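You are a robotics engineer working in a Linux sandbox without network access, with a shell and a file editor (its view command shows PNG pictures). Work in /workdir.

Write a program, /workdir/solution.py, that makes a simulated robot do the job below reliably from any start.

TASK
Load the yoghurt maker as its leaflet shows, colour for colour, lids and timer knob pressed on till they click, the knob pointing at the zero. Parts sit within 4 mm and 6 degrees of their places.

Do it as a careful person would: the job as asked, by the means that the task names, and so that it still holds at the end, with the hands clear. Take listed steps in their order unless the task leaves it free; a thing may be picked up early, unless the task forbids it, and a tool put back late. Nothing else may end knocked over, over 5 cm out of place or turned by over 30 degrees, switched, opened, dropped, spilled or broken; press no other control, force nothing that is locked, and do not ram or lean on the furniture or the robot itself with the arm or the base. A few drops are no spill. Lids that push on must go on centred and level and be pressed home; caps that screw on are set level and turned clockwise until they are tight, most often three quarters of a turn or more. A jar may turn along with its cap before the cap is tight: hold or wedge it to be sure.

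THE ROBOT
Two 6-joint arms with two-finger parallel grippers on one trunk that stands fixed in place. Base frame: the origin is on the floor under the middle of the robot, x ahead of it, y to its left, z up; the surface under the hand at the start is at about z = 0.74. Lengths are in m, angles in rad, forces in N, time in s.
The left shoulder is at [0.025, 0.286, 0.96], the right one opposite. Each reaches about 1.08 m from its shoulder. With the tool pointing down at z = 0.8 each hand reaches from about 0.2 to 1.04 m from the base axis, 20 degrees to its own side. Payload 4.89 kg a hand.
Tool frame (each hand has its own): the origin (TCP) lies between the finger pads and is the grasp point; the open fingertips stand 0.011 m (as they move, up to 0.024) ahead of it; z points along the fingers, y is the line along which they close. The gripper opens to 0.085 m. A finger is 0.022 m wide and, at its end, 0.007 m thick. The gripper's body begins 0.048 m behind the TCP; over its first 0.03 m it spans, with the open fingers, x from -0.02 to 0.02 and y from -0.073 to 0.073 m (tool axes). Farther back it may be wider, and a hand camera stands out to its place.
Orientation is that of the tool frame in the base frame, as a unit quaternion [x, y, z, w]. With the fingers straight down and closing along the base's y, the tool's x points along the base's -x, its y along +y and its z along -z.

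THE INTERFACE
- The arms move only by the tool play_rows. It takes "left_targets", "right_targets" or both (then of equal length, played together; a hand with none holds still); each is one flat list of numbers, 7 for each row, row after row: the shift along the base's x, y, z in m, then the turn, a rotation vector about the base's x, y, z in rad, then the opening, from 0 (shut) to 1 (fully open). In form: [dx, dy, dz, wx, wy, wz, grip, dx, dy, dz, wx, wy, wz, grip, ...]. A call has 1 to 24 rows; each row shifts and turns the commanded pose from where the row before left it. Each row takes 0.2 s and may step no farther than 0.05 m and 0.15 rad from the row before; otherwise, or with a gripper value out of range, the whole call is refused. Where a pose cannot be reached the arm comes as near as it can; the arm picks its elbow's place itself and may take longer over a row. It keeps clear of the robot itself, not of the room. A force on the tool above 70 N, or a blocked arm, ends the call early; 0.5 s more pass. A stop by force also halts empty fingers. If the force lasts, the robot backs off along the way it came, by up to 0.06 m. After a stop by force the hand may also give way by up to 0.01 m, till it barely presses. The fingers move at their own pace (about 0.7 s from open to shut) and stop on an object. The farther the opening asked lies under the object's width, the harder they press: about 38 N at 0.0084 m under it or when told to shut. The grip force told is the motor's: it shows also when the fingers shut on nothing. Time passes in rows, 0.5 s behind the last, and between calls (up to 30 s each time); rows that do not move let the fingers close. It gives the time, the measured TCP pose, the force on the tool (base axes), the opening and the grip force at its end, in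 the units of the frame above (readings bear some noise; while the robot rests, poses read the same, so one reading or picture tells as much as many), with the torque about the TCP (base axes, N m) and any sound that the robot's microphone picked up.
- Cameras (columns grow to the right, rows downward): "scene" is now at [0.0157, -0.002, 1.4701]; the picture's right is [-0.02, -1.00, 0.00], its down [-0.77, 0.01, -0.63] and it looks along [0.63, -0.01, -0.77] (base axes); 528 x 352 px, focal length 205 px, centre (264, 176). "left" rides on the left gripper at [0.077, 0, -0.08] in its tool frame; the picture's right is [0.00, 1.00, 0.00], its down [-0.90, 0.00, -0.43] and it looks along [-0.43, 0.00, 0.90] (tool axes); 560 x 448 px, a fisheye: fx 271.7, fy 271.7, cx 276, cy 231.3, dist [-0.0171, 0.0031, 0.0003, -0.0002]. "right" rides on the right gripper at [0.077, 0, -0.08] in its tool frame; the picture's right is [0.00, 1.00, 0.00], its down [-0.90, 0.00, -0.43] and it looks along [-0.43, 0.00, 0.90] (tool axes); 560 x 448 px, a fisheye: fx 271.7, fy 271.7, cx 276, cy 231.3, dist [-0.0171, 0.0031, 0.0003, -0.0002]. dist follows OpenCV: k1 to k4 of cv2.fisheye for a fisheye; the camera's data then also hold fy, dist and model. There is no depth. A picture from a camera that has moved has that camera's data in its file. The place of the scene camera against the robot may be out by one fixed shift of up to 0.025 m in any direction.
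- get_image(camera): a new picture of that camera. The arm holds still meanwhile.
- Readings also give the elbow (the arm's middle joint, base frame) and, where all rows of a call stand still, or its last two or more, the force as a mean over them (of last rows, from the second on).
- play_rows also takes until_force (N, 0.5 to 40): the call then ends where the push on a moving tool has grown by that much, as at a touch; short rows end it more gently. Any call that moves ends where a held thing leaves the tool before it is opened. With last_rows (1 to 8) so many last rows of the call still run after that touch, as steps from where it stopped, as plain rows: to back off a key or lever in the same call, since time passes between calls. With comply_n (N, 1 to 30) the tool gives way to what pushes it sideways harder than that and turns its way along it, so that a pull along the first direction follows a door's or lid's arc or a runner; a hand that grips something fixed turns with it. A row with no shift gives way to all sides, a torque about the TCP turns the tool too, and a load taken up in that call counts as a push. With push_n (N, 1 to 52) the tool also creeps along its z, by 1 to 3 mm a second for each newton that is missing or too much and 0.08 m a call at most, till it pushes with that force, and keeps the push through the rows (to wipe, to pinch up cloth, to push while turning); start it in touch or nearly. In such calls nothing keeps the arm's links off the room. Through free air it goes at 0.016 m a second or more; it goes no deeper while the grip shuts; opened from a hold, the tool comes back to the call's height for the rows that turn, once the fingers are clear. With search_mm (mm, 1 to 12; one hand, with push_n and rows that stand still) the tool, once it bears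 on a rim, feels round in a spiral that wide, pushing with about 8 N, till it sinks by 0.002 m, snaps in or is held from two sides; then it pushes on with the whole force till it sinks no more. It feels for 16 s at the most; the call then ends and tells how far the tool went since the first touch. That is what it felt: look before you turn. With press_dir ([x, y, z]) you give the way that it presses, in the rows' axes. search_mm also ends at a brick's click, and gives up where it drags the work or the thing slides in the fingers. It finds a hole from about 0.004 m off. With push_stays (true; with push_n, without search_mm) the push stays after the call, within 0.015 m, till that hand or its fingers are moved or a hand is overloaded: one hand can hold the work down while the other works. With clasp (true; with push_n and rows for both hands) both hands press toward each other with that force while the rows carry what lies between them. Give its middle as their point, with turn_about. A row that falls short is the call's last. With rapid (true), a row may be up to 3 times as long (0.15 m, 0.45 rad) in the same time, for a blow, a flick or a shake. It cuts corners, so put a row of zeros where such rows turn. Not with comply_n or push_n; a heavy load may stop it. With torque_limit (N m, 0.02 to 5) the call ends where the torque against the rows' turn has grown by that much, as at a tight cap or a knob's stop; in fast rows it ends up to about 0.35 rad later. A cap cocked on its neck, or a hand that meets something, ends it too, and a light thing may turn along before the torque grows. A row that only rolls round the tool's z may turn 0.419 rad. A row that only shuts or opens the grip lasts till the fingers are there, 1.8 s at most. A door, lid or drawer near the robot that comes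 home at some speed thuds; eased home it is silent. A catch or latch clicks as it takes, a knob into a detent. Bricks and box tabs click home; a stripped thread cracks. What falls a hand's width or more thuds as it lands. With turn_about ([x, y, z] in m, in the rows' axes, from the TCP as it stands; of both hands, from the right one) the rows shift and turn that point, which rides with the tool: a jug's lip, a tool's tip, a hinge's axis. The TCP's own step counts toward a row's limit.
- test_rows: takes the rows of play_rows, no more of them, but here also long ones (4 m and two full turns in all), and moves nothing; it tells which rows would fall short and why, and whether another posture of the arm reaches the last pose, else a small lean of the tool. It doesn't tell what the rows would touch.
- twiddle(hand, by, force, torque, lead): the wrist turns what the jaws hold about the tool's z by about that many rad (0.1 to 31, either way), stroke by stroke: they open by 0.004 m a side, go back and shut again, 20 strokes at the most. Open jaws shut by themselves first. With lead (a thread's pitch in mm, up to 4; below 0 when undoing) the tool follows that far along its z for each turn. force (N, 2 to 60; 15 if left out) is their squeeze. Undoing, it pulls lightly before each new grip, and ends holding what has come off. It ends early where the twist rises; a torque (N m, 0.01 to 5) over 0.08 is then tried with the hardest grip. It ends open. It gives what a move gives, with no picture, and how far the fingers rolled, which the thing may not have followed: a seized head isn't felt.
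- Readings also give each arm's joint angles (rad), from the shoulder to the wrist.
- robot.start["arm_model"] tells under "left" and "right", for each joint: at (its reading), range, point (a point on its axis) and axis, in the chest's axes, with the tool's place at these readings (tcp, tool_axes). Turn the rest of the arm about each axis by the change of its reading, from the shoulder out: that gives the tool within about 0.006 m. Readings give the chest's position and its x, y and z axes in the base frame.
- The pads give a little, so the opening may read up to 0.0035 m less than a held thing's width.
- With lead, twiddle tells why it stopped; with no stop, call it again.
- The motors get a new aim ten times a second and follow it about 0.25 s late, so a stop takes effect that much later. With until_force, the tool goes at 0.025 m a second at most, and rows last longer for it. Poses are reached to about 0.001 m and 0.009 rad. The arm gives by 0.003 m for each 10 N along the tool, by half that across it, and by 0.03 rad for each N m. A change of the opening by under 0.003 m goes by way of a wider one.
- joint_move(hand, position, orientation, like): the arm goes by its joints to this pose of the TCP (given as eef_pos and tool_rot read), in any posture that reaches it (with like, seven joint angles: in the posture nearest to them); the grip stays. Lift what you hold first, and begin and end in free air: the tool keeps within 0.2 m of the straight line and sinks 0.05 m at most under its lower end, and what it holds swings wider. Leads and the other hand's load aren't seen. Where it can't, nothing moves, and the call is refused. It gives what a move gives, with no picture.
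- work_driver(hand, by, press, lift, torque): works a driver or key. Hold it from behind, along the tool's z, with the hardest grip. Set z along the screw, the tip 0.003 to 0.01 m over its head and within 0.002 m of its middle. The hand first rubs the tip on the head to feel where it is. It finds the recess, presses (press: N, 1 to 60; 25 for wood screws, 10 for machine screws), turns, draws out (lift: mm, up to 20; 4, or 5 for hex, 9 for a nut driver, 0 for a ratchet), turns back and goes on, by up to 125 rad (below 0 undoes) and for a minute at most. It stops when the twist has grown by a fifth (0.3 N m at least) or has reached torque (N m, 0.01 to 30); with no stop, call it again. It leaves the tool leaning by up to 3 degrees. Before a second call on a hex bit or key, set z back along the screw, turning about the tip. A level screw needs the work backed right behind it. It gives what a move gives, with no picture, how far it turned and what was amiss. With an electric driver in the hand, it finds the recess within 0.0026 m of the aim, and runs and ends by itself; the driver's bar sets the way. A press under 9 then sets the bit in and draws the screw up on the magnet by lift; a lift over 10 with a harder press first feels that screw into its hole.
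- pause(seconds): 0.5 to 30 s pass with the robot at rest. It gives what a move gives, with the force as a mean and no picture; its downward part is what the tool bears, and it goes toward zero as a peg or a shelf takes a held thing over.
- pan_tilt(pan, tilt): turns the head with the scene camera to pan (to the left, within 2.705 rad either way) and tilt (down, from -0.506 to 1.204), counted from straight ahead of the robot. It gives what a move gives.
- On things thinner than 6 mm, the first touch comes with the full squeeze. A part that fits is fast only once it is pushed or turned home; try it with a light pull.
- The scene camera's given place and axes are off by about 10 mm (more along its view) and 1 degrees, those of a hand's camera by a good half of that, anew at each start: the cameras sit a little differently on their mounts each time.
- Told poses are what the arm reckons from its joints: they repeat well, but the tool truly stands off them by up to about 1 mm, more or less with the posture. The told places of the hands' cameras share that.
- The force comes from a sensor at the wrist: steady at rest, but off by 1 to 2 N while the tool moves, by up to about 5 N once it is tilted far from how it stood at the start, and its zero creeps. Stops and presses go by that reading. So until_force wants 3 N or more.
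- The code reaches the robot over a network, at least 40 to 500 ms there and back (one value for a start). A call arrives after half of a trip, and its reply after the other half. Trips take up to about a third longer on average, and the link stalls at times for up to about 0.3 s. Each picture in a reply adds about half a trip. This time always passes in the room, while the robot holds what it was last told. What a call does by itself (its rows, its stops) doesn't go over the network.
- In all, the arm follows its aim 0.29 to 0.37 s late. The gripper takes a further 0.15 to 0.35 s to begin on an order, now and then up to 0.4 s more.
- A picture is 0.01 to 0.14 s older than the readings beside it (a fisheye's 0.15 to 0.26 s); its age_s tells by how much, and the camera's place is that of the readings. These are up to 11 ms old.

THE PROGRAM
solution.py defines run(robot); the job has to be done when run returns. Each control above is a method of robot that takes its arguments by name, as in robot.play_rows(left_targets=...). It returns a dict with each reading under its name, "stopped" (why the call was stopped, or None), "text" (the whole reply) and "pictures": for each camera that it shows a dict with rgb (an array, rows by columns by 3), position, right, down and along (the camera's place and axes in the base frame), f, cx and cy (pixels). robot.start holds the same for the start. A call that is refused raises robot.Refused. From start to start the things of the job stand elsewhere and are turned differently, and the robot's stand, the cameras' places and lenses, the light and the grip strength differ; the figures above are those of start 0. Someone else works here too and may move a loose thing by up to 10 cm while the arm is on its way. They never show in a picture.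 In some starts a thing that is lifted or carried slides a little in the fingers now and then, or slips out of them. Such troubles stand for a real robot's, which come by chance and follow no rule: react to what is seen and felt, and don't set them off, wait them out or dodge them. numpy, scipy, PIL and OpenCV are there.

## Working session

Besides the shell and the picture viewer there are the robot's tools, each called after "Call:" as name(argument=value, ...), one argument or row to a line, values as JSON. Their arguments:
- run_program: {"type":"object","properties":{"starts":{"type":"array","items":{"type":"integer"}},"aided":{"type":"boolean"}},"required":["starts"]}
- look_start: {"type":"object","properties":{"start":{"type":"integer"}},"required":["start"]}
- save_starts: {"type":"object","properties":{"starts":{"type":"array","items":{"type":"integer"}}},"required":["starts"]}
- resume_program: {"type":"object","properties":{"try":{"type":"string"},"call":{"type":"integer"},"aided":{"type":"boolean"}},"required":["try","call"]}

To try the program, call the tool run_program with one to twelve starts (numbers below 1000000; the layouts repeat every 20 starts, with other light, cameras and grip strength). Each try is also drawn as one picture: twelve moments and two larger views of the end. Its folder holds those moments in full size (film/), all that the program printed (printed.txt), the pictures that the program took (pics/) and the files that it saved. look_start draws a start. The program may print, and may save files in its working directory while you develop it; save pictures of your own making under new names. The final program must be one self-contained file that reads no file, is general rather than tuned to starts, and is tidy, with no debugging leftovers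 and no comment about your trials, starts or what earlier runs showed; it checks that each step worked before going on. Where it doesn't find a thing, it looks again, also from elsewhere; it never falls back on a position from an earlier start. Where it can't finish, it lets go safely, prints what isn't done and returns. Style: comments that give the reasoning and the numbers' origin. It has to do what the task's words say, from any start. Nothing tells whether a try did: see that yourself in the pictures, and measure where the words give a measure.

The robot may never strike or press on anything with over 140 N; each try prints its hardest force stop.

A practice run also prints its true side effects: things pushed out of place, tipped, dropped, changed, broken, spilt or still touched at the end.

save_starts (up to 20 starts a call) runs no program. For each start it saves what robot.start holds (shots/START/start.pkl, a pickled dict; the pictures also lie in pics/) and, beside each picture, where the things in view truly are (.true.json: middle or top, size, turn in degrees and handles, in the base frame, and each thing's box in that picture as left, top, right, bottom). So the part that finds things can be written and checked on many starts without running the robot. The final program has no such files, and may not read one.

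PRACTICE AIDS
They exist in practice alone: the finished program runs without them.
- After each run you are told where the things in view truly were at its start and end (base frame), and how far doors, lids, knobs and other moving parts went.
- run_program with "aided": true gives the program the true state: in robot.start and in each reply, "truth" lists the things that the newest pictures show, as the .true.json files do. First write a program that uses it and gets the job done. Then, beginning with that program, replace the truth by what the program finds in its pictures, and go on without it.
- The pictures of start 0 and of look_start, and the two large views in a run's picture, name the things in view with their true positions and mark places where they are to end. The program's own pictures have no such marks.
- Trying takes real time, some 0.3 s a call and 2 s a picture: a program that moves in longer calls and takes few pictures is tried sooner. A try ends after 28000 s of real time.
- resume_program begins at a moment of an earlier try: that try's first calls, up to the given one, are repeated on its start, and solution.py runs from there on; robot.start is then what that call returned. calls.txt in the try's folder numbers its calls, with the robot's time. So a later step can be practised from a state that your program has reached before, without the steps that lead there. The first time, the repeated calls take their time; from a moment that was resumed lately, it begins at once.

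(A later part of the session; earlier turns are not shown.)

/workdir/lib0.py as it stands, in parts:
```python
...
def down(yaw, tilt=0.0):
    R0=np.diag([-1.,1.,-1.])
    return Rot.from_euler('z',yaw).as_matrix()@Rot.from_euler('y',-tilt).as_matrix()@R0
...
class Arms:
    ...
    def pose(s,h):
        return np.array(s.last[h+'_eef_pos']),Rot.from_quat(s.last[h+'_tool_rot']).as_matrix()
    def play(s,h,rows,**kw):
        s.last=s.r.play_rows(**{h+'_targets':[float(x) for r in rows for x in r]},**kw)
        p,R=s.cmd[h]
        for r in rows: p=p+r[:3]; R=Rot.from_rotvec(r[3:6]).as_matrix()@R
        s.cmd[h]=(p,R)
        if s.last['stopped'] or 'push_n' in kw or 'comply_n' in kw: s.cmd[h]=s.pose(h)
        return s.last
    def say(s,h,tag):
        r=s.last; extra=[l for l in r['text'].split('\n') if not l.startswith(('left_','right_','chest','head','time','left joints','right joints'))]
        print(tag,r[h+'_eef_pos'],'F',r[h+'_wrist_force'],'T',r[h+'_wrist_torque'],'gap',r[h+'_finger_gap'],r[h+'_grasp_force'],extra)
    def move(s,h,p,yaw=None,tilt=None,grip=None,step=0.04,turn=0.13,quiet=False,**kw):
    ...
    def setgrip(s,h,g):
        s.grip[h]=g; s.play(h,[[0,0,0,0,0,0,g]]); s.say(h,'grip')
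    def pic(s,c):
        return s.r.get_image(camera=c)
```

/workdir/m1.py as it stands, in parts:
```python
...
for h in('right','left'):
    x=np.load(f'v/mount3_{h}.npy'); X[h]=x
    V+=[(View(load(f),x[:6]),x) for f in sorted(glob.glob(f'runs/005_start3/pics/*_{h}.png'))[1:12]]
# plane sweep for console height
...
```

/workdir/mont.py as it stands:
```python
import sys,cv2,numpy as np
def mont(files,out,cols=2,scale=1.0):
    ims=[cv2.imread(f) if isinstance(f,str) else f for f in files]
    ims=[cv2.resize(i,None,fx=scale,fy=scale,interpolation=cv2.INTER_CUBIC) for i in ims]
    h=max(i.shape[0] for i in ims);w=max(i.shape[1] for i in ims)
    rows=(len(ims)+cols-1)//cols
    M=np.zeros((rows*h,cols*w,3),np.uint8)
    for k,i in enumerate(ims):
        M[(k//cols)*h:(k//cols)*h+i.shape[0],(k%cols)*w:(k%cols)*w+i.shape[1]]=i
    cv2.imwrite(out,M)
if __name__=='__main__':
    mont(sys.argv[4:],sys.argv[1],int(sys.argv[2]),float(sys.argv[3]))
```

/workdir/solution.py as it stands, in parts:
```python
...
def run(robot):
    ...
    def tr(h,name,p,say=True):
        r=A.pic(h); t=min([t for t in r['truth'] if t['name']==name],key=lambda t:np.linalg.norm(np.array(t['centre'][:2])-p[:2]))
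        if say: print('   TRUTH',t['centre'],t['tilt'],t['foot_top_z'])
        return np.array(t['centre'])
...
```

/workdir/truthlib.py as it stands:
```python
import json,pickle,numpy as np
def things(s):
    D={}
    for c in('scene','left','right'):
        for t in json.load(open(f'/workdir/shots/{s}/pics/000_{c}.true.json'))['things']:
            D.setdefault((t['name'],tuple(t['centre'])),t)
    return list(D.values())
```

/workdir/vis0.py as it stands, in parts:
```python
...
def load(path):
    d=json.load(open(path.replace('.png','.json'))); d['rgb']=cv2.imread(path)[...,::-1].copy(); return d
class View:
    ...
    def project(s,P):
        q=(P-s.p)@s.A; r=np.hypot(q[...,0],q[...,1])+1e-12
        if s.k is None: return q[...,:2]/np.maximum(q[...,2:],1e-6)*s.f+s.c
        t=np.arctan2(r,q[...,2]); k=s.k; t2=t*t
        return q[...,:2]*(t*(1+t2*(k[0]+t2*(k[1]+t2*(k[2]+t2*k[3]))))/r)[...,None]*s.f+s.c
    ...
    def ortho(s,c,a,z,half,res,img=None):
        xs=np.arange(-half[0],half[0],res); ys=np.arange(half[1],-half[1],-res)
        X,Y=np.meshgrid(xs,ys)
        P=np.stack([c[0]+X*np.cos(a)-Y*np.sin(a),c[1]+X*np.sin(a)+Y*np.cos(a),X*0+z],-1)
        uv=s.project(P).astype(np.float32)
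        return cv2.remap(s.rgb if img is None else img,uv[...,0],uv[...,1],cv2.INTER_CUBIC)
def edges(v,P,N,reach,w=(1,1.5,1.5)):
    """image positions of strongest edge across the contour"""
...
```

```bash
cd /workdir; head -c 6000 runs/007_start38/printed.txt | sed 's/the commanded pose now lies.*//'
```

```text
grip [0.5223, 0.3127, 0.7934] F [0.3, 0.4, 0.2] T [-0.01, 0.06, 0.01] gap 0.0495 22.3 []
   TRUTH [0.524, 0.312, 0.86] 0 [0.827, 0.893]
well [0.54175 0.1015  0.     ] off 0
move err [-0.3  0.3  0.5] rot [-3.  1. -0.] [0.5414, 0.1018, 0.8405] F [0.2, 0.3, -1.3] T [-0.04, 0.04, -0.01] gap 0.0495 21.8 []
move err [-0.3  0.4  8.4] rot [-3.  1. -0.] [0.5414, 0.1019, 0.8134] F [0.0, 0.7, 1.0] T [-0.12, 0.0, 0.0] gap 0.0495 23.0 ["stopped in row 9 (left hand): the force on the tool changed by as much as was asked; 
   TRUTH [0.542, 0.102, 0.793] 0 [0.76, 0.826]
grip [0.5414, 0.1019, 0.8134] F [-0.1, 0.2, 0.3] T [-0.04, -0.01, 0.0] gap 0.0679 0.1 []
   TRUTH [0.542, 0.102, 0.793] 0 [0.76, 0.826]
grip [0.6884, 0.3062, 0.7933] F [0.0, 0.2, -0.3] T [0.0, 0.02, -0.03] gap 0.0495 23.2 []
   TRUTH [0.688, 0.306, 0.86] 0 [0.827, 0.893]
well [0.54175 0.03    0.     ] off 0.002
move err [ 0.  -0.1  0.2] rot [ 3. -3.  6.] [0.5418, 0.0279, 0.8402] F [0.3, -0.1, -1.4] T [0.01, 0.02, 0.0] gap 0.0495 22.7 []
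move err [ 0.8  0.6 27.6] rot [ 3. -3.  6.] [0.5425, 0.0286, 0.8326] F [0.1, -0.1, -2.0] T [0.01, 0.02, -0.01] gap 0.0495 22.9 ["stopped in row 5 (left hand): the force on the tool changed by as much as was asked; 
   TRUTH [0.542, 0.028, 0.812] 0 [0.779, 0.845]
search [0.5414, 0.029, 0.8131] F [0.3, -0.1, 1.2] T [0.01, 0.02, 0.01] gap 0.0495 22.8 ['the left tool went since the first touch: [-0.0007, 0.0002, -0.0191]', 'stopped in row 2 (left hand): it sank and bears again, or is held from two sides; the commanded pose is now the measured one']
   TRUTH [0.541, 0.029, 0.793] 0 [0.76, 0.826]
grip [0.5413, 0.029, 0.8131] F [0.2, -0.2, 0.6] T [0.04, 0.03, 0.0] gap 0.0679 0.1 []
   TRUTH [0.541, 0.029, 0.793] 0 [0.76, 0.826]
grip [0.486, 0.2272, 0.7929] F [0.1, -0.2, 0.2] T [0.02, 0.04, -0.02] gap 0.0499 22.4 []
   TRUTH [0.486, 0.227, 0.86] 0 [0.827, 0.893]
well [ 0.54175 -0.0415   0.     ] off 0.004
move err [ 0.5  0.1 -0.3] rot [-1.  4. -0.] [0.5422, -0.0454, 0.8397] F [0.2, -0.3, -1.5] T [0.03, 0.02, 0.01] gap 0.0499 22.1 []
move err [ 1.2  0.7 28.4] rot [-4.  5. -0.] [0.5429, -0.0448, 0.8334] F [-0.8, 1.8, 0.0] T [0.11, -0.01, -0.02] gap 0.0499 22.8 ["stopped in row 5 (left hand): the force on the tool changed by as much as was asked; 
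   TRUTH [0.543, -0.045, 0.814] 0 [0.78, 0.847]
search [0.5424, -0.043, 0.8129] F [-0.2, 0.0, 0.8] T [0.06, 0.02, -0.01] gap 0.0499 22.7 ['the left tool went since the first touch: [-0.0001, 0.0015, -0.0202]', 'stopped in row 2 (left hand): it sank and bears again, or is held from two sides; the commanded pose is now the measured one']
   TRUTH [0.542, -0.043, 0.793] 0 [0.76, 0.826]
grip [0.5424, -0.043, 0.8129] F [0.3, -0.4, 0.1] T [0.08, 0.03, -0.02] gap 0.0683 0.0 []
   TRUTH [0.542, -0.043, 0.793] 0 [0.76, 0.826]
well [0.54175 0.1015  0.     ] off 0
grip [0.4304, -0.283, 0.7633] F [0.7, -0.3, 0.5] T [0.02, 0.09, 0.01] gap 0.0511 23.1 []
move err [0.2 0.3 0.1] rot [-1.  4.  4.] [0.5419, 0.1018, 0.8601] F [0.2, 0.3, 0.6] T [-0.02, 0.03, 0.01] gap 0.0511 22.8 []
move err [-0.1  0.   9.3] rot [-1.  4.  2.] [0.5416, 0.1015, 0.8393] F [0.8, -0.3, 1.1] T [0.05, 0.09, 0.02] gap 0.0511 23.3 ['heard: snap', "stopped in row 14 (right hand): the force on the tool changed by as much as was asked; 
   TRUTH [0.542, 0.102, 0.823] 0 [0.816, 0.83]
press [0.5418, 0.1016, 0.8392] F [-1.1, -2.2, 9.6] T [0.07, 0.13, 0.02] gap 0.0511 22.8 []
press [0.5426, 0.102, 0.8383] F [-1.8, -3.7, 20.3] T [0.01, 0.0, -0.05] gap 0.0507 22.7 []
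press [0.5433, 0.1029, 0.8268] F [-0.9, -1.3, 20.5] T [0.04, 0.04, -0.03] gap 0.0507 21.5 []
   TRUTH [0.542, 0.103, 0.823] 0 [0.816, 0.83]
grip [0.5433, 0.1029, 0.8266] F [0.1, -0.2, 0.6] T [0.03, 0.03, 0.01] gap 0.0679 0.0 []
   TRUTH [0.542, 0.103, 0.823] 0 [0.816, 0.83]
well [0.54175 0.03    0.     ] off 0.002
grip [0.4981, -0.1474, 0.7643] F [-0.8, -0.1, 2.2] T [0.01, 0.03, 0.01] gap 0.0012 0.0 ['stops so far: 1, the hardest at 70 N', 'stopped in row 1 (right hand): the force on the tool passed its limit at 70 N (the readings are from after the stop); the commanded pose is now the measured one']
move err [ 0.3 -0.1  0.2] rot [-2. -5. -0.] [0.542, 0.0279, 0.8602] F [0.3, 0.0, 0.1] T [0.0, 0.04, 0.01] gap 0.0 18.8 ['stops so far: 1, the hardest at 70 N']
move err [ 0.5  0.1 19.9] rot [-2. -3. -0.] [0.5422, 0.0281, 0.8499] F [1.0, -0.5, 1.2] T [0.07, 0.11, 0.02] gap 0.0 18.9 ['stops so far: 1, the hardest at 70 N', "stopped in row 8 (right hand): the force on the tool changed by as much as was asked; 
   TRUTH [0.535, -0.143, 0.747] 0 [0.74, 0.754]
press [0.5421, 0.0282, 0.8499] F [-1.2, -1.7, 9.7] T [-0.01, 0.14, 0.01] gap 0.0 13.1 ['stops so far: 1, the hardest at 70 N']
press [0.5421, 0.0282, 0.8498] F [-4.4, -3.8, 22.6] T [-0.09, 0.18, 0.02] gap 0.0 12.8 ['stops so far: 1, the hardest at 70 N']
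press [0.5421, 0.0282, 0.8498] F [-6.5, -5.4, 33.5] T [-0.14, 0.27, -0.01] gap 0.0 13.0 ['stops so far: 1, the hardest at 70 N']
   TRUTH [0.535, -0.143, 0.747] 0 [0.74, 0.754]
grip [0.5428, 0.0282, 0.8492] F [0.7, 0.0, 0.9] T [0.01, 0.09, 0.0] gap 0.0683 0.0 ['stops so far: 1, the hardest at 70 N']
   TRUTH [0.535, -0.143, 0.747] 0 [0.74, 0.754]
well [ 0.54175 -0.0415   0.     ] off 0.004
grip [0.7271, -0.2702, 0.7609] F [-0.9, 1.0, 25.9] T [0.02, 0.39, 0.0] gap 0.0511 22.5 ['stops so far: 1, the hardest at 70 N']
move err [  0.2   0.5 -13.8] rot [-2.  2. -2.] [0.5419, -0.045, 0.8462] F [0.9, -0.6, 4.0] T [0.01, 0.07, 0.0] gap 0.0511 21.9 ['stops so far: 1, the hardest at 70 N']
move err [ 0.2  0.7 15.1] rot [-2.  2. -2.] [0.5419, -0.0448, 0.8451] F [0.4, -0.7, 0.6] T [0.1, 0.06, 0.0] gap 
```

```bash
cd /workdir; cat lib0.py > solution.py; cat >> solution.py <<'E'
def run(robot):
    A=Arms(robot); q=dict(quiet=True)
    A.move('right',[0.55,-0.17,1.05],0,**q)
    h='left'
    # the left camera looks at the right hand from the side and from the front
    R=down(-np.pi/2,1.2); A.move(h,[0.55,0.25,1.08],-np.pi/2,1.2,**q); A.move(h,[0.55,-0.0,1.13],**q); A.pic(h)
    A.move('right',[0.55,-0.17,1.05],np.pi/2,**q); A.pic(h); A.setgrip('right',0.8); A.pic(h); A.setgrip('right',0.55); A.pic(h)
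    A.move(h,[0.4,0.4,1.1],0,0,**q)
    h='right'; w=np.array([0.506,-0.006,0.82])
    A.move(h,w+[0,0,0.1],0,grip=0,**q); A.move(h,w)
    for mode in (0,1,2):
        A.move(h,w-[0,0,0.03],step=0.003,until_force=4)
        for f in ((10,22,34) if mode<2 else (25,)): A.play(h,[[0]*7]*4,push_n=f); A.say(h,f'press {f}')
        if mode==1: A.setgrip(h,0.1)
        else: A.play(h,[[0]*7]*2); A.say(h,'still')
        A.move(h,w+[0,0,0.02]); A.cmd[h]=A.pose(h); A.move(h,w,grip=0)
    A.move(h,w+[0,0,0.1],**q)
E
```

```text
(no output)
```

Call:
run_program(
  starts=[18],
  aided=true,
)

```text
start 18: the program ran to its end; ended at 63 s after 33 calls; force stops 0; side effects: none; picture: runs/008_start18/film.png
truly, at the start (base frame, m): pink yoghurt pot middle [0.379, 0.312, 0.773], turned -30.0 degrees; brown yoghurt pot middle [0.389, 0.216, 0.773], turned 102.0 degrees; white yoghurt pot middle [0.676, 0.215, 0.773], turned 143.0 degrees; pink yoghurt pot middle [0.523, 0.313, 0.773], turned -37.0 degrees; brown yoghurt pot middle [0.688, 0.306, 0.773], turned 82.0 degrees; white yoghurt pot middle [0.486, 0.227, 0.773], turned 69.0 degrees; clear hood middle [0.7, 0.02, 0.79], turned 89.0 degrees; red pot lid middle [0.583, -0.159, 0.747], turned 86.0 degrees; brown pot lid middle [0.521, -0.247, 0.747], turned 132.0 degrees; blue pot lid middle [0.421, -0.16, 0.747], turned -149.0 degrees; red pot lid middle [0.431, -0.283, 0.747], turned 145.0 degrees; brown pot lid middle [0.499, -0.146, 0.747], turned -1.0 degrees; blue pot lid middle [0.725, -0.271, 0.747], turned -61.0 degrees; timer knob middle [0.658, -0.202, 0.749], turned -176.0 degrees; yoghurt maker middle [0.479, 0.03, 0.761], turned -90.0 degrees; pizza box lid flap middle [0.516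, -0.392, 0.741], turned to 0.0 degrees (shut 90.0, open 0.0)
truly, at the end (base frame, m): pink yoghurt pot middle [0.379, 0.312, 0.773], turned -30.0 degrees; brown yoghurt pot middle [0.389, 0.216, 0.773], turned 102.0 degrees; white yoghurt pot middle [0.676, 0.215, 0.773], turned 143.0 degrees; pink yoghurt pot middle [0.523, 0.313, 0.773], turned -37.0 degrees; brown yoghurt pot middle [0.688, 0.306, 0.773], turned 82.0 degrees; white yoghurt pot middle [0.486, 0.227, 0.773], turned 69.0 degrees; clear hood middle [0.7, 0.02, 0.79], turned 89.0 degrees; red pot lid middle [0.583, -0.159, 0.747], turned 86.0 degrees; brown pot lid middle [0.521, -0.247, 0.747], turned 132.0 degrees; blue pot lid middle [0.421, -0.16, 0.747], turned -149.0 degrees; red pot lid middle [0.431, -0.283, 0.747], turned 145.0 degrees; brown pot lid middle [0.499, -0.146, 0.747], turned -1.0 degrees; blue pot lid middle [0.725, -0.271, 0.747], turned -61.0 degrees; timer knob middle [0.658, -0.202, 0.749], turned -176.0 degrees; yoghurt maker middle [0.479, 0.03, 0.761], turned -90.0 degrees; yoghurt maker leaflet middle [0.909, 0.03, 0.873], turned -91.0 degrees
truly, parts that move: pizza box lid flap turns from 90 (shut) to 0 (open) degrees: 0 at the start, 0 to 0 on the way, 0 at the end
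F [-0.9, -0.7, 0.8] T [0.09, -0.1, 0.01] gap 0.0 33.1 ["stopped in row 8 (right hand): the force on the tool changed by as much as was asked; the commanded pose now lies on the row's line, as far along as the tool got"]
press 10 [0.5056, -0.006, 0.8055] F [-2.5, -1.7, 9.7] T [-0.02, 0.0, 0.03] gap 0.0 33.1 []
press 22 [0.5056, -0.006, 0.8055] F [-5.2, -3.4, 21.7] T [-0.1, 0.08, 0.01] gap 0.0 32.9 []
press 34 [0.5056, -0.0059, 0.8054] F [-7.9, -5.4, 33.3] T [-0.15, 0.16, 0.0] gap 0.0 32.7 []
still [0.5056, -0.0059, 0.8054] F [-7.7, -5.6, 33.6] T [-0.11, 0.2, 0.01] gap 0.0 33.0 []
move err [  0.4  -0.1 -15.1] rot [0. 2. 2.] [0.5064, -0.0061, 0.8249] F [-1.3, 0.5, -1.1] T [-0.09, -0.18, -0.01] gap 0.0 34.6 []
move err [-0.7  0.   1.2] rot [ 2.  0. -6.] [0.5053, -0.006, 0.8212] F [-1.1, 1.0, -0.1] T [-0.14, -0.16, 0.01] gap 0.0 35.3 []
move err [-0.5 -0.1 15.3] rot [ 2.  0. -8.] [0.5055, -0.0061, 0.8053] F [-0.9, 0.5, 1.1] T [-0.05, -0.12, 0.03] gap 0.0 32.7 ["stopped in row 8 (right hand): the force on the tool changed by as much as was asked; the commanded pose now lies on the row's line, as far along as the tool got"]
press 10 [0.5054, -0.0061, 0.8053] F [-2.8, -1.6, 10.0] T [-0.02, -0.04, 0.03] gap 0.0 32.7 []
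press 22 [0.5054, -0.0061, 0.8053] F [-5.4, -3.8, 22.0] T [-0.05, 0.06, 0.03] gap 0.0 33.5 []
press 34 [0.5054, -0.0061, 0.8052] F [-7.9, -5.8, 34.0] T [-0.09, 0.15, 0.02] gap 0.0 32.2 []
grip [0.5063, -0.0059, 0.8057] F [-0.8, -0.7, 1.3] T [0.05, -0.13, 0.01] gap 0.0081 0.2 []
move err [  0.1  -0.1 -14.3] rot [0. 0. 2.] [0.5061, -0.0061, 0.8257] F [-1.2, -0.1, -0.9] T [0.02, -0.16, -0.01] gap 0.0081 0.1 []
move err [0.2 0.  0.2] rot [ 2. -8.  2.] [0.5062, -0.006, 0.8202] F [-0.5, 0.7, 0.2] T [-0.1, -0.07, 0.03] gap 0.0 34.1 []
move err [ 0.3 -0.2 15.5] rot [ 2. -8.  2.] [0.5063, -0.0062, 0.8055] F [-0.6, -0.1, 0.6] T [0.01, -0.08, 0.02] gap 0.0 34.6 ["stopped in row 8 (right hand): the force on the tool changed by as much as was asked; the commanded pose now lies on the row's line, as far along as the tool got"]
press 25 [0.5061, -0.0061, 0.8053] F [-7.2, -4.8, 25.6] T [-0.05, -0.12, 0.01] gap 0.0 33.0 []
still [0.5061, -0.0061, 0.8053] F [-7.5, -4.7, 25.5] T [-0.05, -0.17, 0.0] gap 0.0 32.1 []
move err [  0.2  -0.1 -10.8] rot [-6. -4.  4.] [0.5062, -0.0061, 0.8292] F [0.2, -0.4, -0.4] T [0.05, 0.03, -0.01] gap 0.0 34.8 []
move err [-0.2  0.2  0.4] rot [ 2. -2. -6.] [0.5058, -0.0058, 0.8204] F [-0.5, 0.3, 0.0] T [-0.06, -0.08, 0.02] gap 0.0 34.6 []
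```

```bash
cd /workdir; head -c 1500 runs/008_start18/printed.txt | sed 's/the commanded pose now lies.*//'; python3 - <<'E'
from vis0 import *
from mont import mont
fs=sorted(glob.glob('runs/008_start18/pics/*left.png'))[1:]
ims=[]
for f in fs:
    v=View(load(f)); res=0.0006
    X,Z=np.meshgrid(np.arange(-.14,.14,res),np.arange(.36,-.04,-res))
    uv=v.project(np.stack([0.55+X,X*0-0.17,1.05+Z],-1)).astype(np.float32)
    im=cv2.remap(v.rgb,uv[...,0],uv[...,1],cv2.INTER_CUBIC)[...,::-1]; im=(255*(im/255.)**0.6).astype(np.uint8).copy()
    for k in range(-20,20):
        q=int((.14+k*.02)/res); 
        if 0<=q<im.shape[1]: im[::4,q]=(0,255,255) if k else (0,0,255)
        q=int((.36-k*.02)/res)
        if 0<=q<im.shape[0]: im[q,::4]=(0,255,255) if k else (0,0,255)
    ims.append(im)
mont(ims,'v/a.png',4,1)
E
```

```text
grip [0.5499, -0.1698, 1.0502] F [0.3, 0.4, 0.1] T [-0.06, 0.05, 0.0] gap 0.0683 0.1 []
grip [0.5499, -0.1698, 1.0502] F [-0.1, 0.2, -0.5] T [-0.03, -0.01, 0.0] gap 0.0473 0.1 []
move err [-0.5 -0.2  0.1] rot [2. 0. 2.] [0.5055, -0.0062, 0.8201] F [-0.6, 0.3, 0.0] T [-0.05, -0.09, 0.01] gap 0.0 34.9 []
move err [-0.4  0.1 15.5] rot [0. 0. 2.] [0.5056, -0.0059, 0.8055] F [-0.9, -0.7, 0.8] T [0.09, -0.1, 0.01] gap 0.0 33.1 ["stopped in row 8 (right hand): the force on the tool changed by as much as was asked; 
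press 10 [0.5056, -0.006, 0.8055] F [-2.5, -1.7, 9.7] T [-0.02, 0.0, 0.03] gap 0.0 33.1 []
press 22 [0.5056, -0.006, 0.8055] F [-5.2, -3.4, 21.7] T [-0.1, 0.08, 0.01] gap 0.0 32.9 []
press 34 [0.5056, -0.0059, 0.8054] F [-7.9, -5.4, 33.3] T [-0.15, 0.16, 0.0] gap 0.0 32.7 []
still [0.5056, -0.0059, 0.8054] F [-7.7, -5.6, 33.6] T [-0.11, 0.2, 0.01] gap 0.0 33.0 []
move err [  0.4  -0.1 -15.1] rot [0. 2. 2.] [0.5064, -0.0061, 0.8249] F [-1.3, 0.5, -1.1] T [-0.09, -0.18, -0.01] gap 0.0 34.6 []
move err [-0.7  0.   1.2] rot [ 2.  0. -6.] [0.5053, -0.006, 0.8212] F [-1.1, 1.0, -0.1] T [-0.14, -0.16, 0.01] gap 0.0 35.3 []
move err [-0.5 -0.1 15.3] rot [ 2.  0. -8.] [0.5055, -0.0061, 0.8053] F [-0.9, 0.5, 1.1] T [-0.05, -0.12, 0.03] gap 0.0 32.7 ["stopped in row 8 (right hand): the force on the tool changed by as much as was asked; 
```

View /workdir/v/a.png

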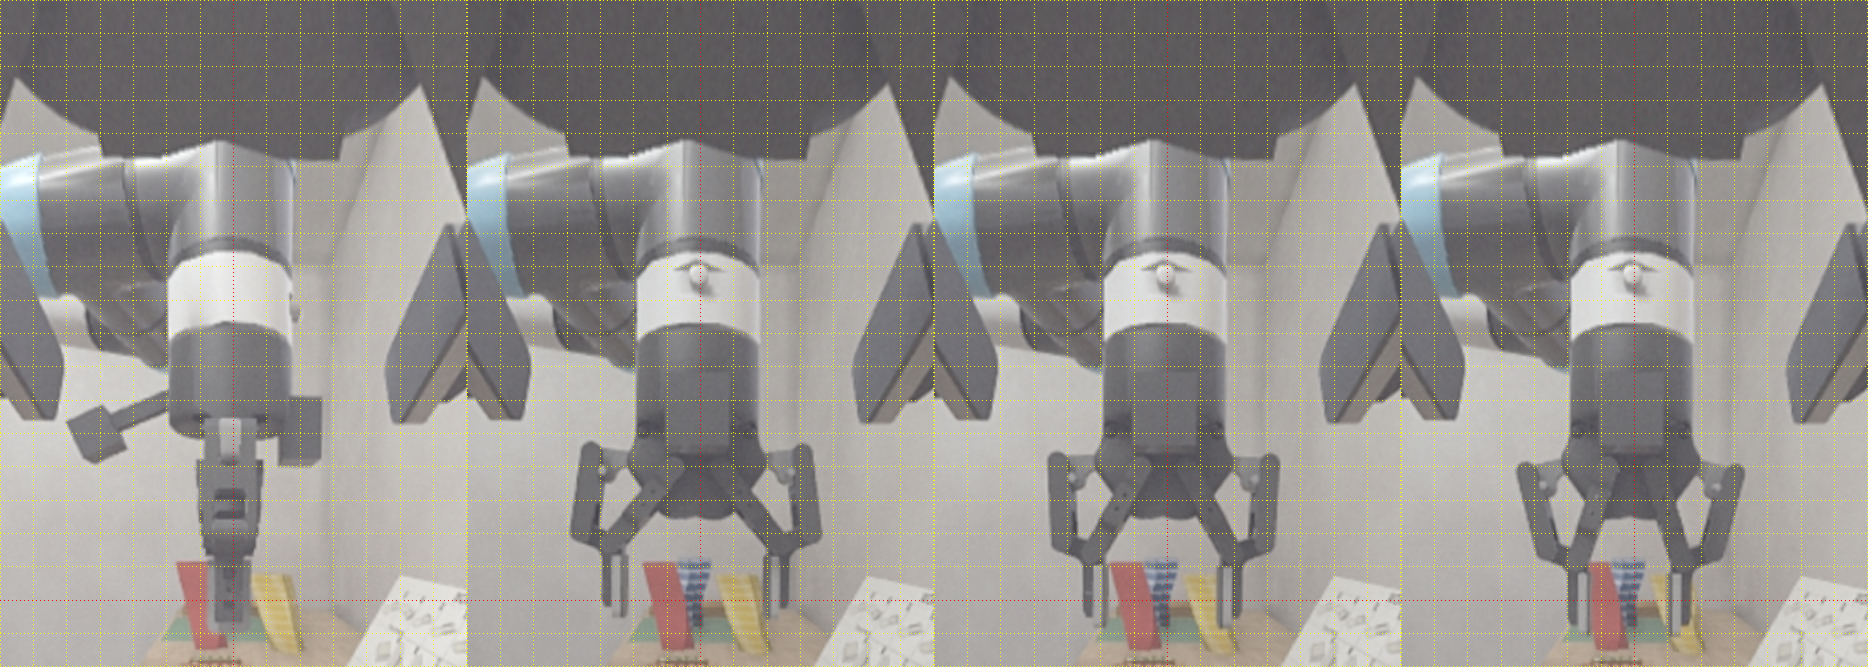

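Call:
save_starts(
  starts=[20,21,22,23,24,25,26,27,28,29,30,31,32,33,34,35,36,37,38,39],
)

```text
shots/20: start.pkl, pics/000_scene.true.json, pics/000_right.true.json, pics/000_left.true.json
shots/21: start.pkl, pics/000_scene.true.json, pics/000_right.true.json, pics/000_left.true.json
shots/22: start.pkl, pics/000_scene.true.json, pics/000_right.true.json, pics/000_left.true.json
shots/23: start.pkl, pics/000_scene.true.json, pics/000_right.true.json, pics/000_left.true.json
shots/24: start.pkl, pics/000_scene.true.json, pics/000_right.true.json, pics/000_left.true.json
shots/25: start.pkl, pics/000_scene.true.json, pics/000_right.true.json, pics/000_left.true.json
shots/26: start.pkl, pics/000_scene.true.json, pics/000_right.true.json, pics/000_left.true.json
shots/27: start.pkl, pics/000_scene.true.json, pics/000_right.true.json, pics/000_left.true.json
shots/28: start.pkl, pics/000_scene.true.json, pics/000_right.true.json, pics/000_left.true.json
shots/29: start.pkl, pics/000_scene.true.json, pics/000_right.true.json, pics/000_left.true.json
shots/30: start.pkl, pics/000_scene.true.json, pics/000_right.true.json, pics/000_left.true.json
shots/31: start.pkl, pics/000_scene.true.json, pics/000_right.true.json, pics/000_left.true.json
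shots/32: start.pkl, pics/000_scene.true.json, pics/000_right.true.json, pics/000_left.true.json
shots/33: start.pkl, pics/000_scene.true.json, pics/000_right.true.json, pics/000_left.true.json
shots/34: start.pkl, pics/000_scene.true.json, pics/000_right.true.json, pics/000_left.true.json
shots/35: start.pkl, pics/000_scene.true.json, pics/000_right.true.json, pics/000_left.true.json
shots/36: start.pkl, pics/000_scene.true.json, pics/000_right.true.json, pics/000_left.true.json
shots/37: start.pkl, pics/000_scene.true.json, pics/000_right.true.json, pics/000_left.true.json
shots/38: start.pkl, pics/000_scene.true.json, pics/000_right.true.json, pics/000_left.true.json
shots/39: start.pkl, pics/000_scene.true.json, pics/000_right.true.json, pics/000_left.true.json
```

Call:
save_starts(
  starts=[40,41,42,43,44,45,46,47,48,49,50,51,52,53,54,55,56,57,58,59],
)

```text
shots/40: start.pkl, pics/000_scene.true.json, pics/000_right.true.json, pics/000_left.true.json
shots/41: start.pkl, pics/000_scene.true.json, pics/000_right.true.json, pics/000_left.true.json
shots/42: start.pkl, pics/000_scene.true.json, pics/000_right.true.json, pics/000_left.true.json
shots/43: start.pkl, pics/000_scene.true.json, pics/000_right.true.json, pics/000_left.true.json
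shots/44: start.pkl, pics/000_scene.true.json, pics/000_right.true.json, pics/000_left.true.json
shots/45: start.pkl, pics/000_scene.true.json, pics/000_right.true.json, pics/000_left.true.json
shots/46: start.pkl, pics/000_scene.true.json, pics/000_right.true.json, pics/000_left.true.json
shots/47: start.pkl, pics/000_scene.true.json, pics/000_right.true.json, pics/000_left.true.json
shots/48: start.pkl, pics/000_scene.true.json, pics/000_right.true.json, pics/000_left.true.json
shots/49: start.pkl, pics/000_scene.true.json, pics/000_right.true.json, pics/000_left.true.json
shots/50: start.pkl, pics/000_scene.true.json, pics/000_right.true.json, pics/000_left.true.json
shots/51: start.pkl, pics/000_scene.true.json, pics/000_right.true.json, pics/000_left.true.json
shots/52: start.pkl, pics/000_scene.true.json, pics/000_right.true.json, pics/000_left.true.json
shots/53: start.pkl, pics/000_scene.true.json, pics/000_right.true.json, pics/000_left.true.json
shots/54: start.pkl, pics/000_scene.true.json, pics/000_right.true.json, pics/000_left.true.json
shots/55: start.pkl, pics/000_scene.true.json, pics/000_right.true.json, pics/000_left.true.json
shots/56: start.pkl, pics/000_scene.true.json, pics/000_right.true.json, pics/000_left.true.json
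shots/57: start.pkl, pics/000_scene.true.json, pics/000_right.true.json, pics/000_left.true.json
shots/58: start.pkl, pics/000_scene.true.json, pics/000_right.true.json, pics/000_left.true.json
shots/59: start.pkl, pics/000_scene.true.json, pics/000_right.true.json, pics/000_left.true.json
```

```bash
cd /workdir; cat > m2.py <<'E'
from vis0 import *
from truthlib import things
# colour of the tops at the true places, and a sheet of crops
H={'pot':0.806,'lid':0.754,'nob':0.758}
rows={}
for s in range(60):
    for c in('left','right'):
        v=View(load(f'shots/{s}/pics/000_{c}.png'))
        for t in json.load(open(f'shots/{s}/pics/000_{c}.true.json'))['things']:
            if t['name'][-3:] not in H or 'box' not in t or 'pizza' in t['name']: continue
            z=H[t['name'][-3:]]; p=np.array([*t['centre'][:2],z]); d=p-v.p
            uv=v.project(p)
            if np.hypot(*d[:2])/-d[2]>0.8 or uv[1]>265 or uv[1]<20: continue
            rows.setdefault(t['name'],[]).append(v.ortho(p,0,z,(.04,.04),0.0014)[:56,:56,::-1])
M=[]
for n in sorted(rows):
    r=rows[n]; print(n,len(r)); r=r[::max(1,len(r)//64)][:64]; r=r+[r[0]*0]*(64-len(r)); M+=[np.hstack(r[:32]),np.hstack(r[32:])]
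cv2.imwrite('v/a.png',np.vstack(M))
E
python3 m2.py
```

```text
blue pot lid 47
brown pot lid 37
brown yoghurt pot 88
pink yoghurt pot 91
red pot lid 27
timer knob 3
white yoghurt pot 92
```

View /workdir/v/a.png

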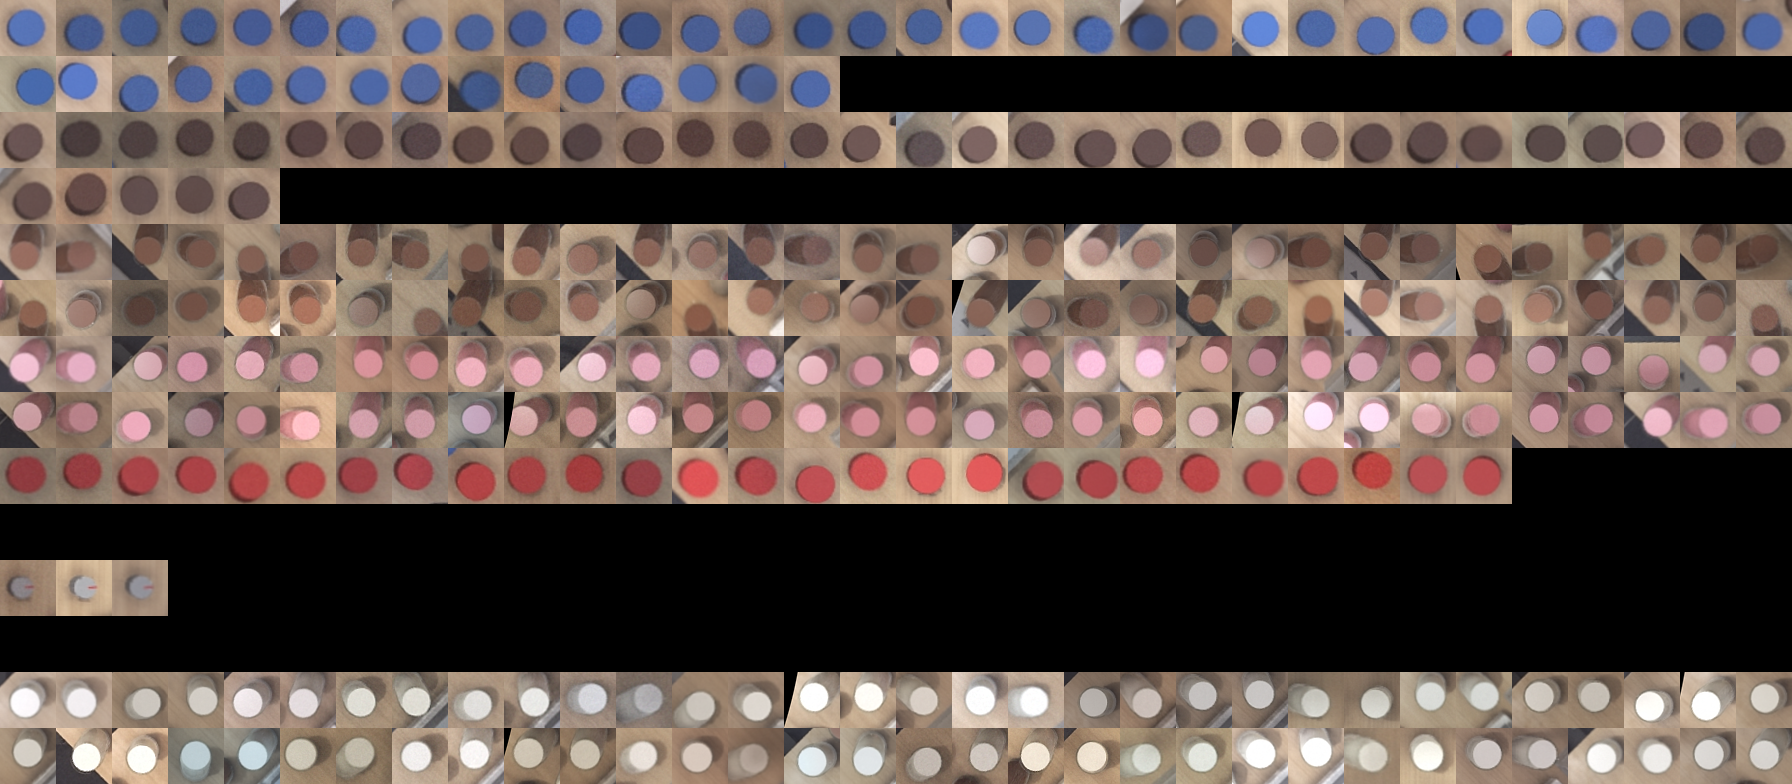

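```bash
cd /workdir; cat > m3.py <<'E'
from vis0 import *
from truthlib import things
from mont import mont
V=[]
for h in('right','left'):
    x=np.load(f'v/mount3_{h}.npy')
    V+=[View(load(f),x[:6]) for f in sorted(glob.glob(f'runs/005_start3/pics/*_{h}.png'))[1:12]]
th=np.linspace(0,2*np.pi,48,endpoint=False); U=np.stack([np.cos(th),np.sin(th),0*th],1)
for t in things(3):
    k=t['name'][-3:]
    if k not in('pot','lid','nob') or 'pizza' in t['name']: continue
    x=np.array([*t['centre'][:2],t['foot_top_z'][1],{'pot':.0205,'lid':.0255,'nob':.0155}[k]])
    W=[v for v in V if 25<v.project(x[:3])[1]<270 and np.linalg.norm(v.project(x[:3])-v.c)<250 and np.hypot(*(x[:2]-v.p[:2]))<1.3*(v.p[2]-x[2])]
    if len(W)<3: continue
    for reach in(3,2,1.5):
        E=[edges(v,x[:3]+U*x[3],U,reach) for v in W]
        f=lambda x:np.concatenate([((v.project(x[:3]+U*x[3])-uv)*n).sum(1)*np.clip(g/4,0,1) for v,(uv,n,g) in zip(W,E)])
        S=least_squares(f,x,loss='soft_l1',f_scale=.3,x_scale=.001);x=S.x
    print(t['name'],len(W),t['centre'],np.round(x,4),np.median(abs(S.fun)).round(2))
ims=[]
for n in (104,106,123):
    v=View(load(f'runs/006_start18/pics/{n}_left.png')); c=(0.7,0.02) if n<120 else (0.506,0.03); z=0.84 if n<120 else 0.86
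    for zz,half,res in((z,(.045,.03),.00015),(z-.02,(.135,.09),.00045)):
        im=v.ortho(c,np.radians(-91 if n<120 else -90),zz,half,res)[...,::-1].copy()
        for k in np.arange(-30,31):
            st=0.005 if res<.0002 else .02
            q=int(round((half[0]+k*st)/res))
            if 0<=q<im.shape[1]: im[::6,q]=(0,255,255) if k else (0,0,255)
            q=int(round((half[1]-k*st)/res))
            if 0<=q<im.shape[0]: im[q,::6]=(0,255,255) if k else (0,0,255)
        ims.append(im)
mont(ims[::2]+ims[1::2],'v/a.png',3,1)
E
python3 m3.py
```

```text
white yoghurt pot 8 [0.508, 0.154, 0.773] [0.5083 0.1529 0.8011 0.0199] 0.3
red pot lid 3 [0.848, -0.012, 0.747] [ 0.8454 -0.0121  0.754   0.0256] 0.24
blue pot lid 6 [0.633, -0.201, 0.747] [ 0.6326 -0.1991  0.7538  0.0256] 0.35
brown pot lid 12 [0.695, -0.16, 0.747] [ 0.6942 -0.1579  0.7541  0.0253] 0.34
blue pot lid 4 [0.879, -0.106, 0.747] [ 0.8756 -0.1046  0.7552  0.0254] 0.3
```

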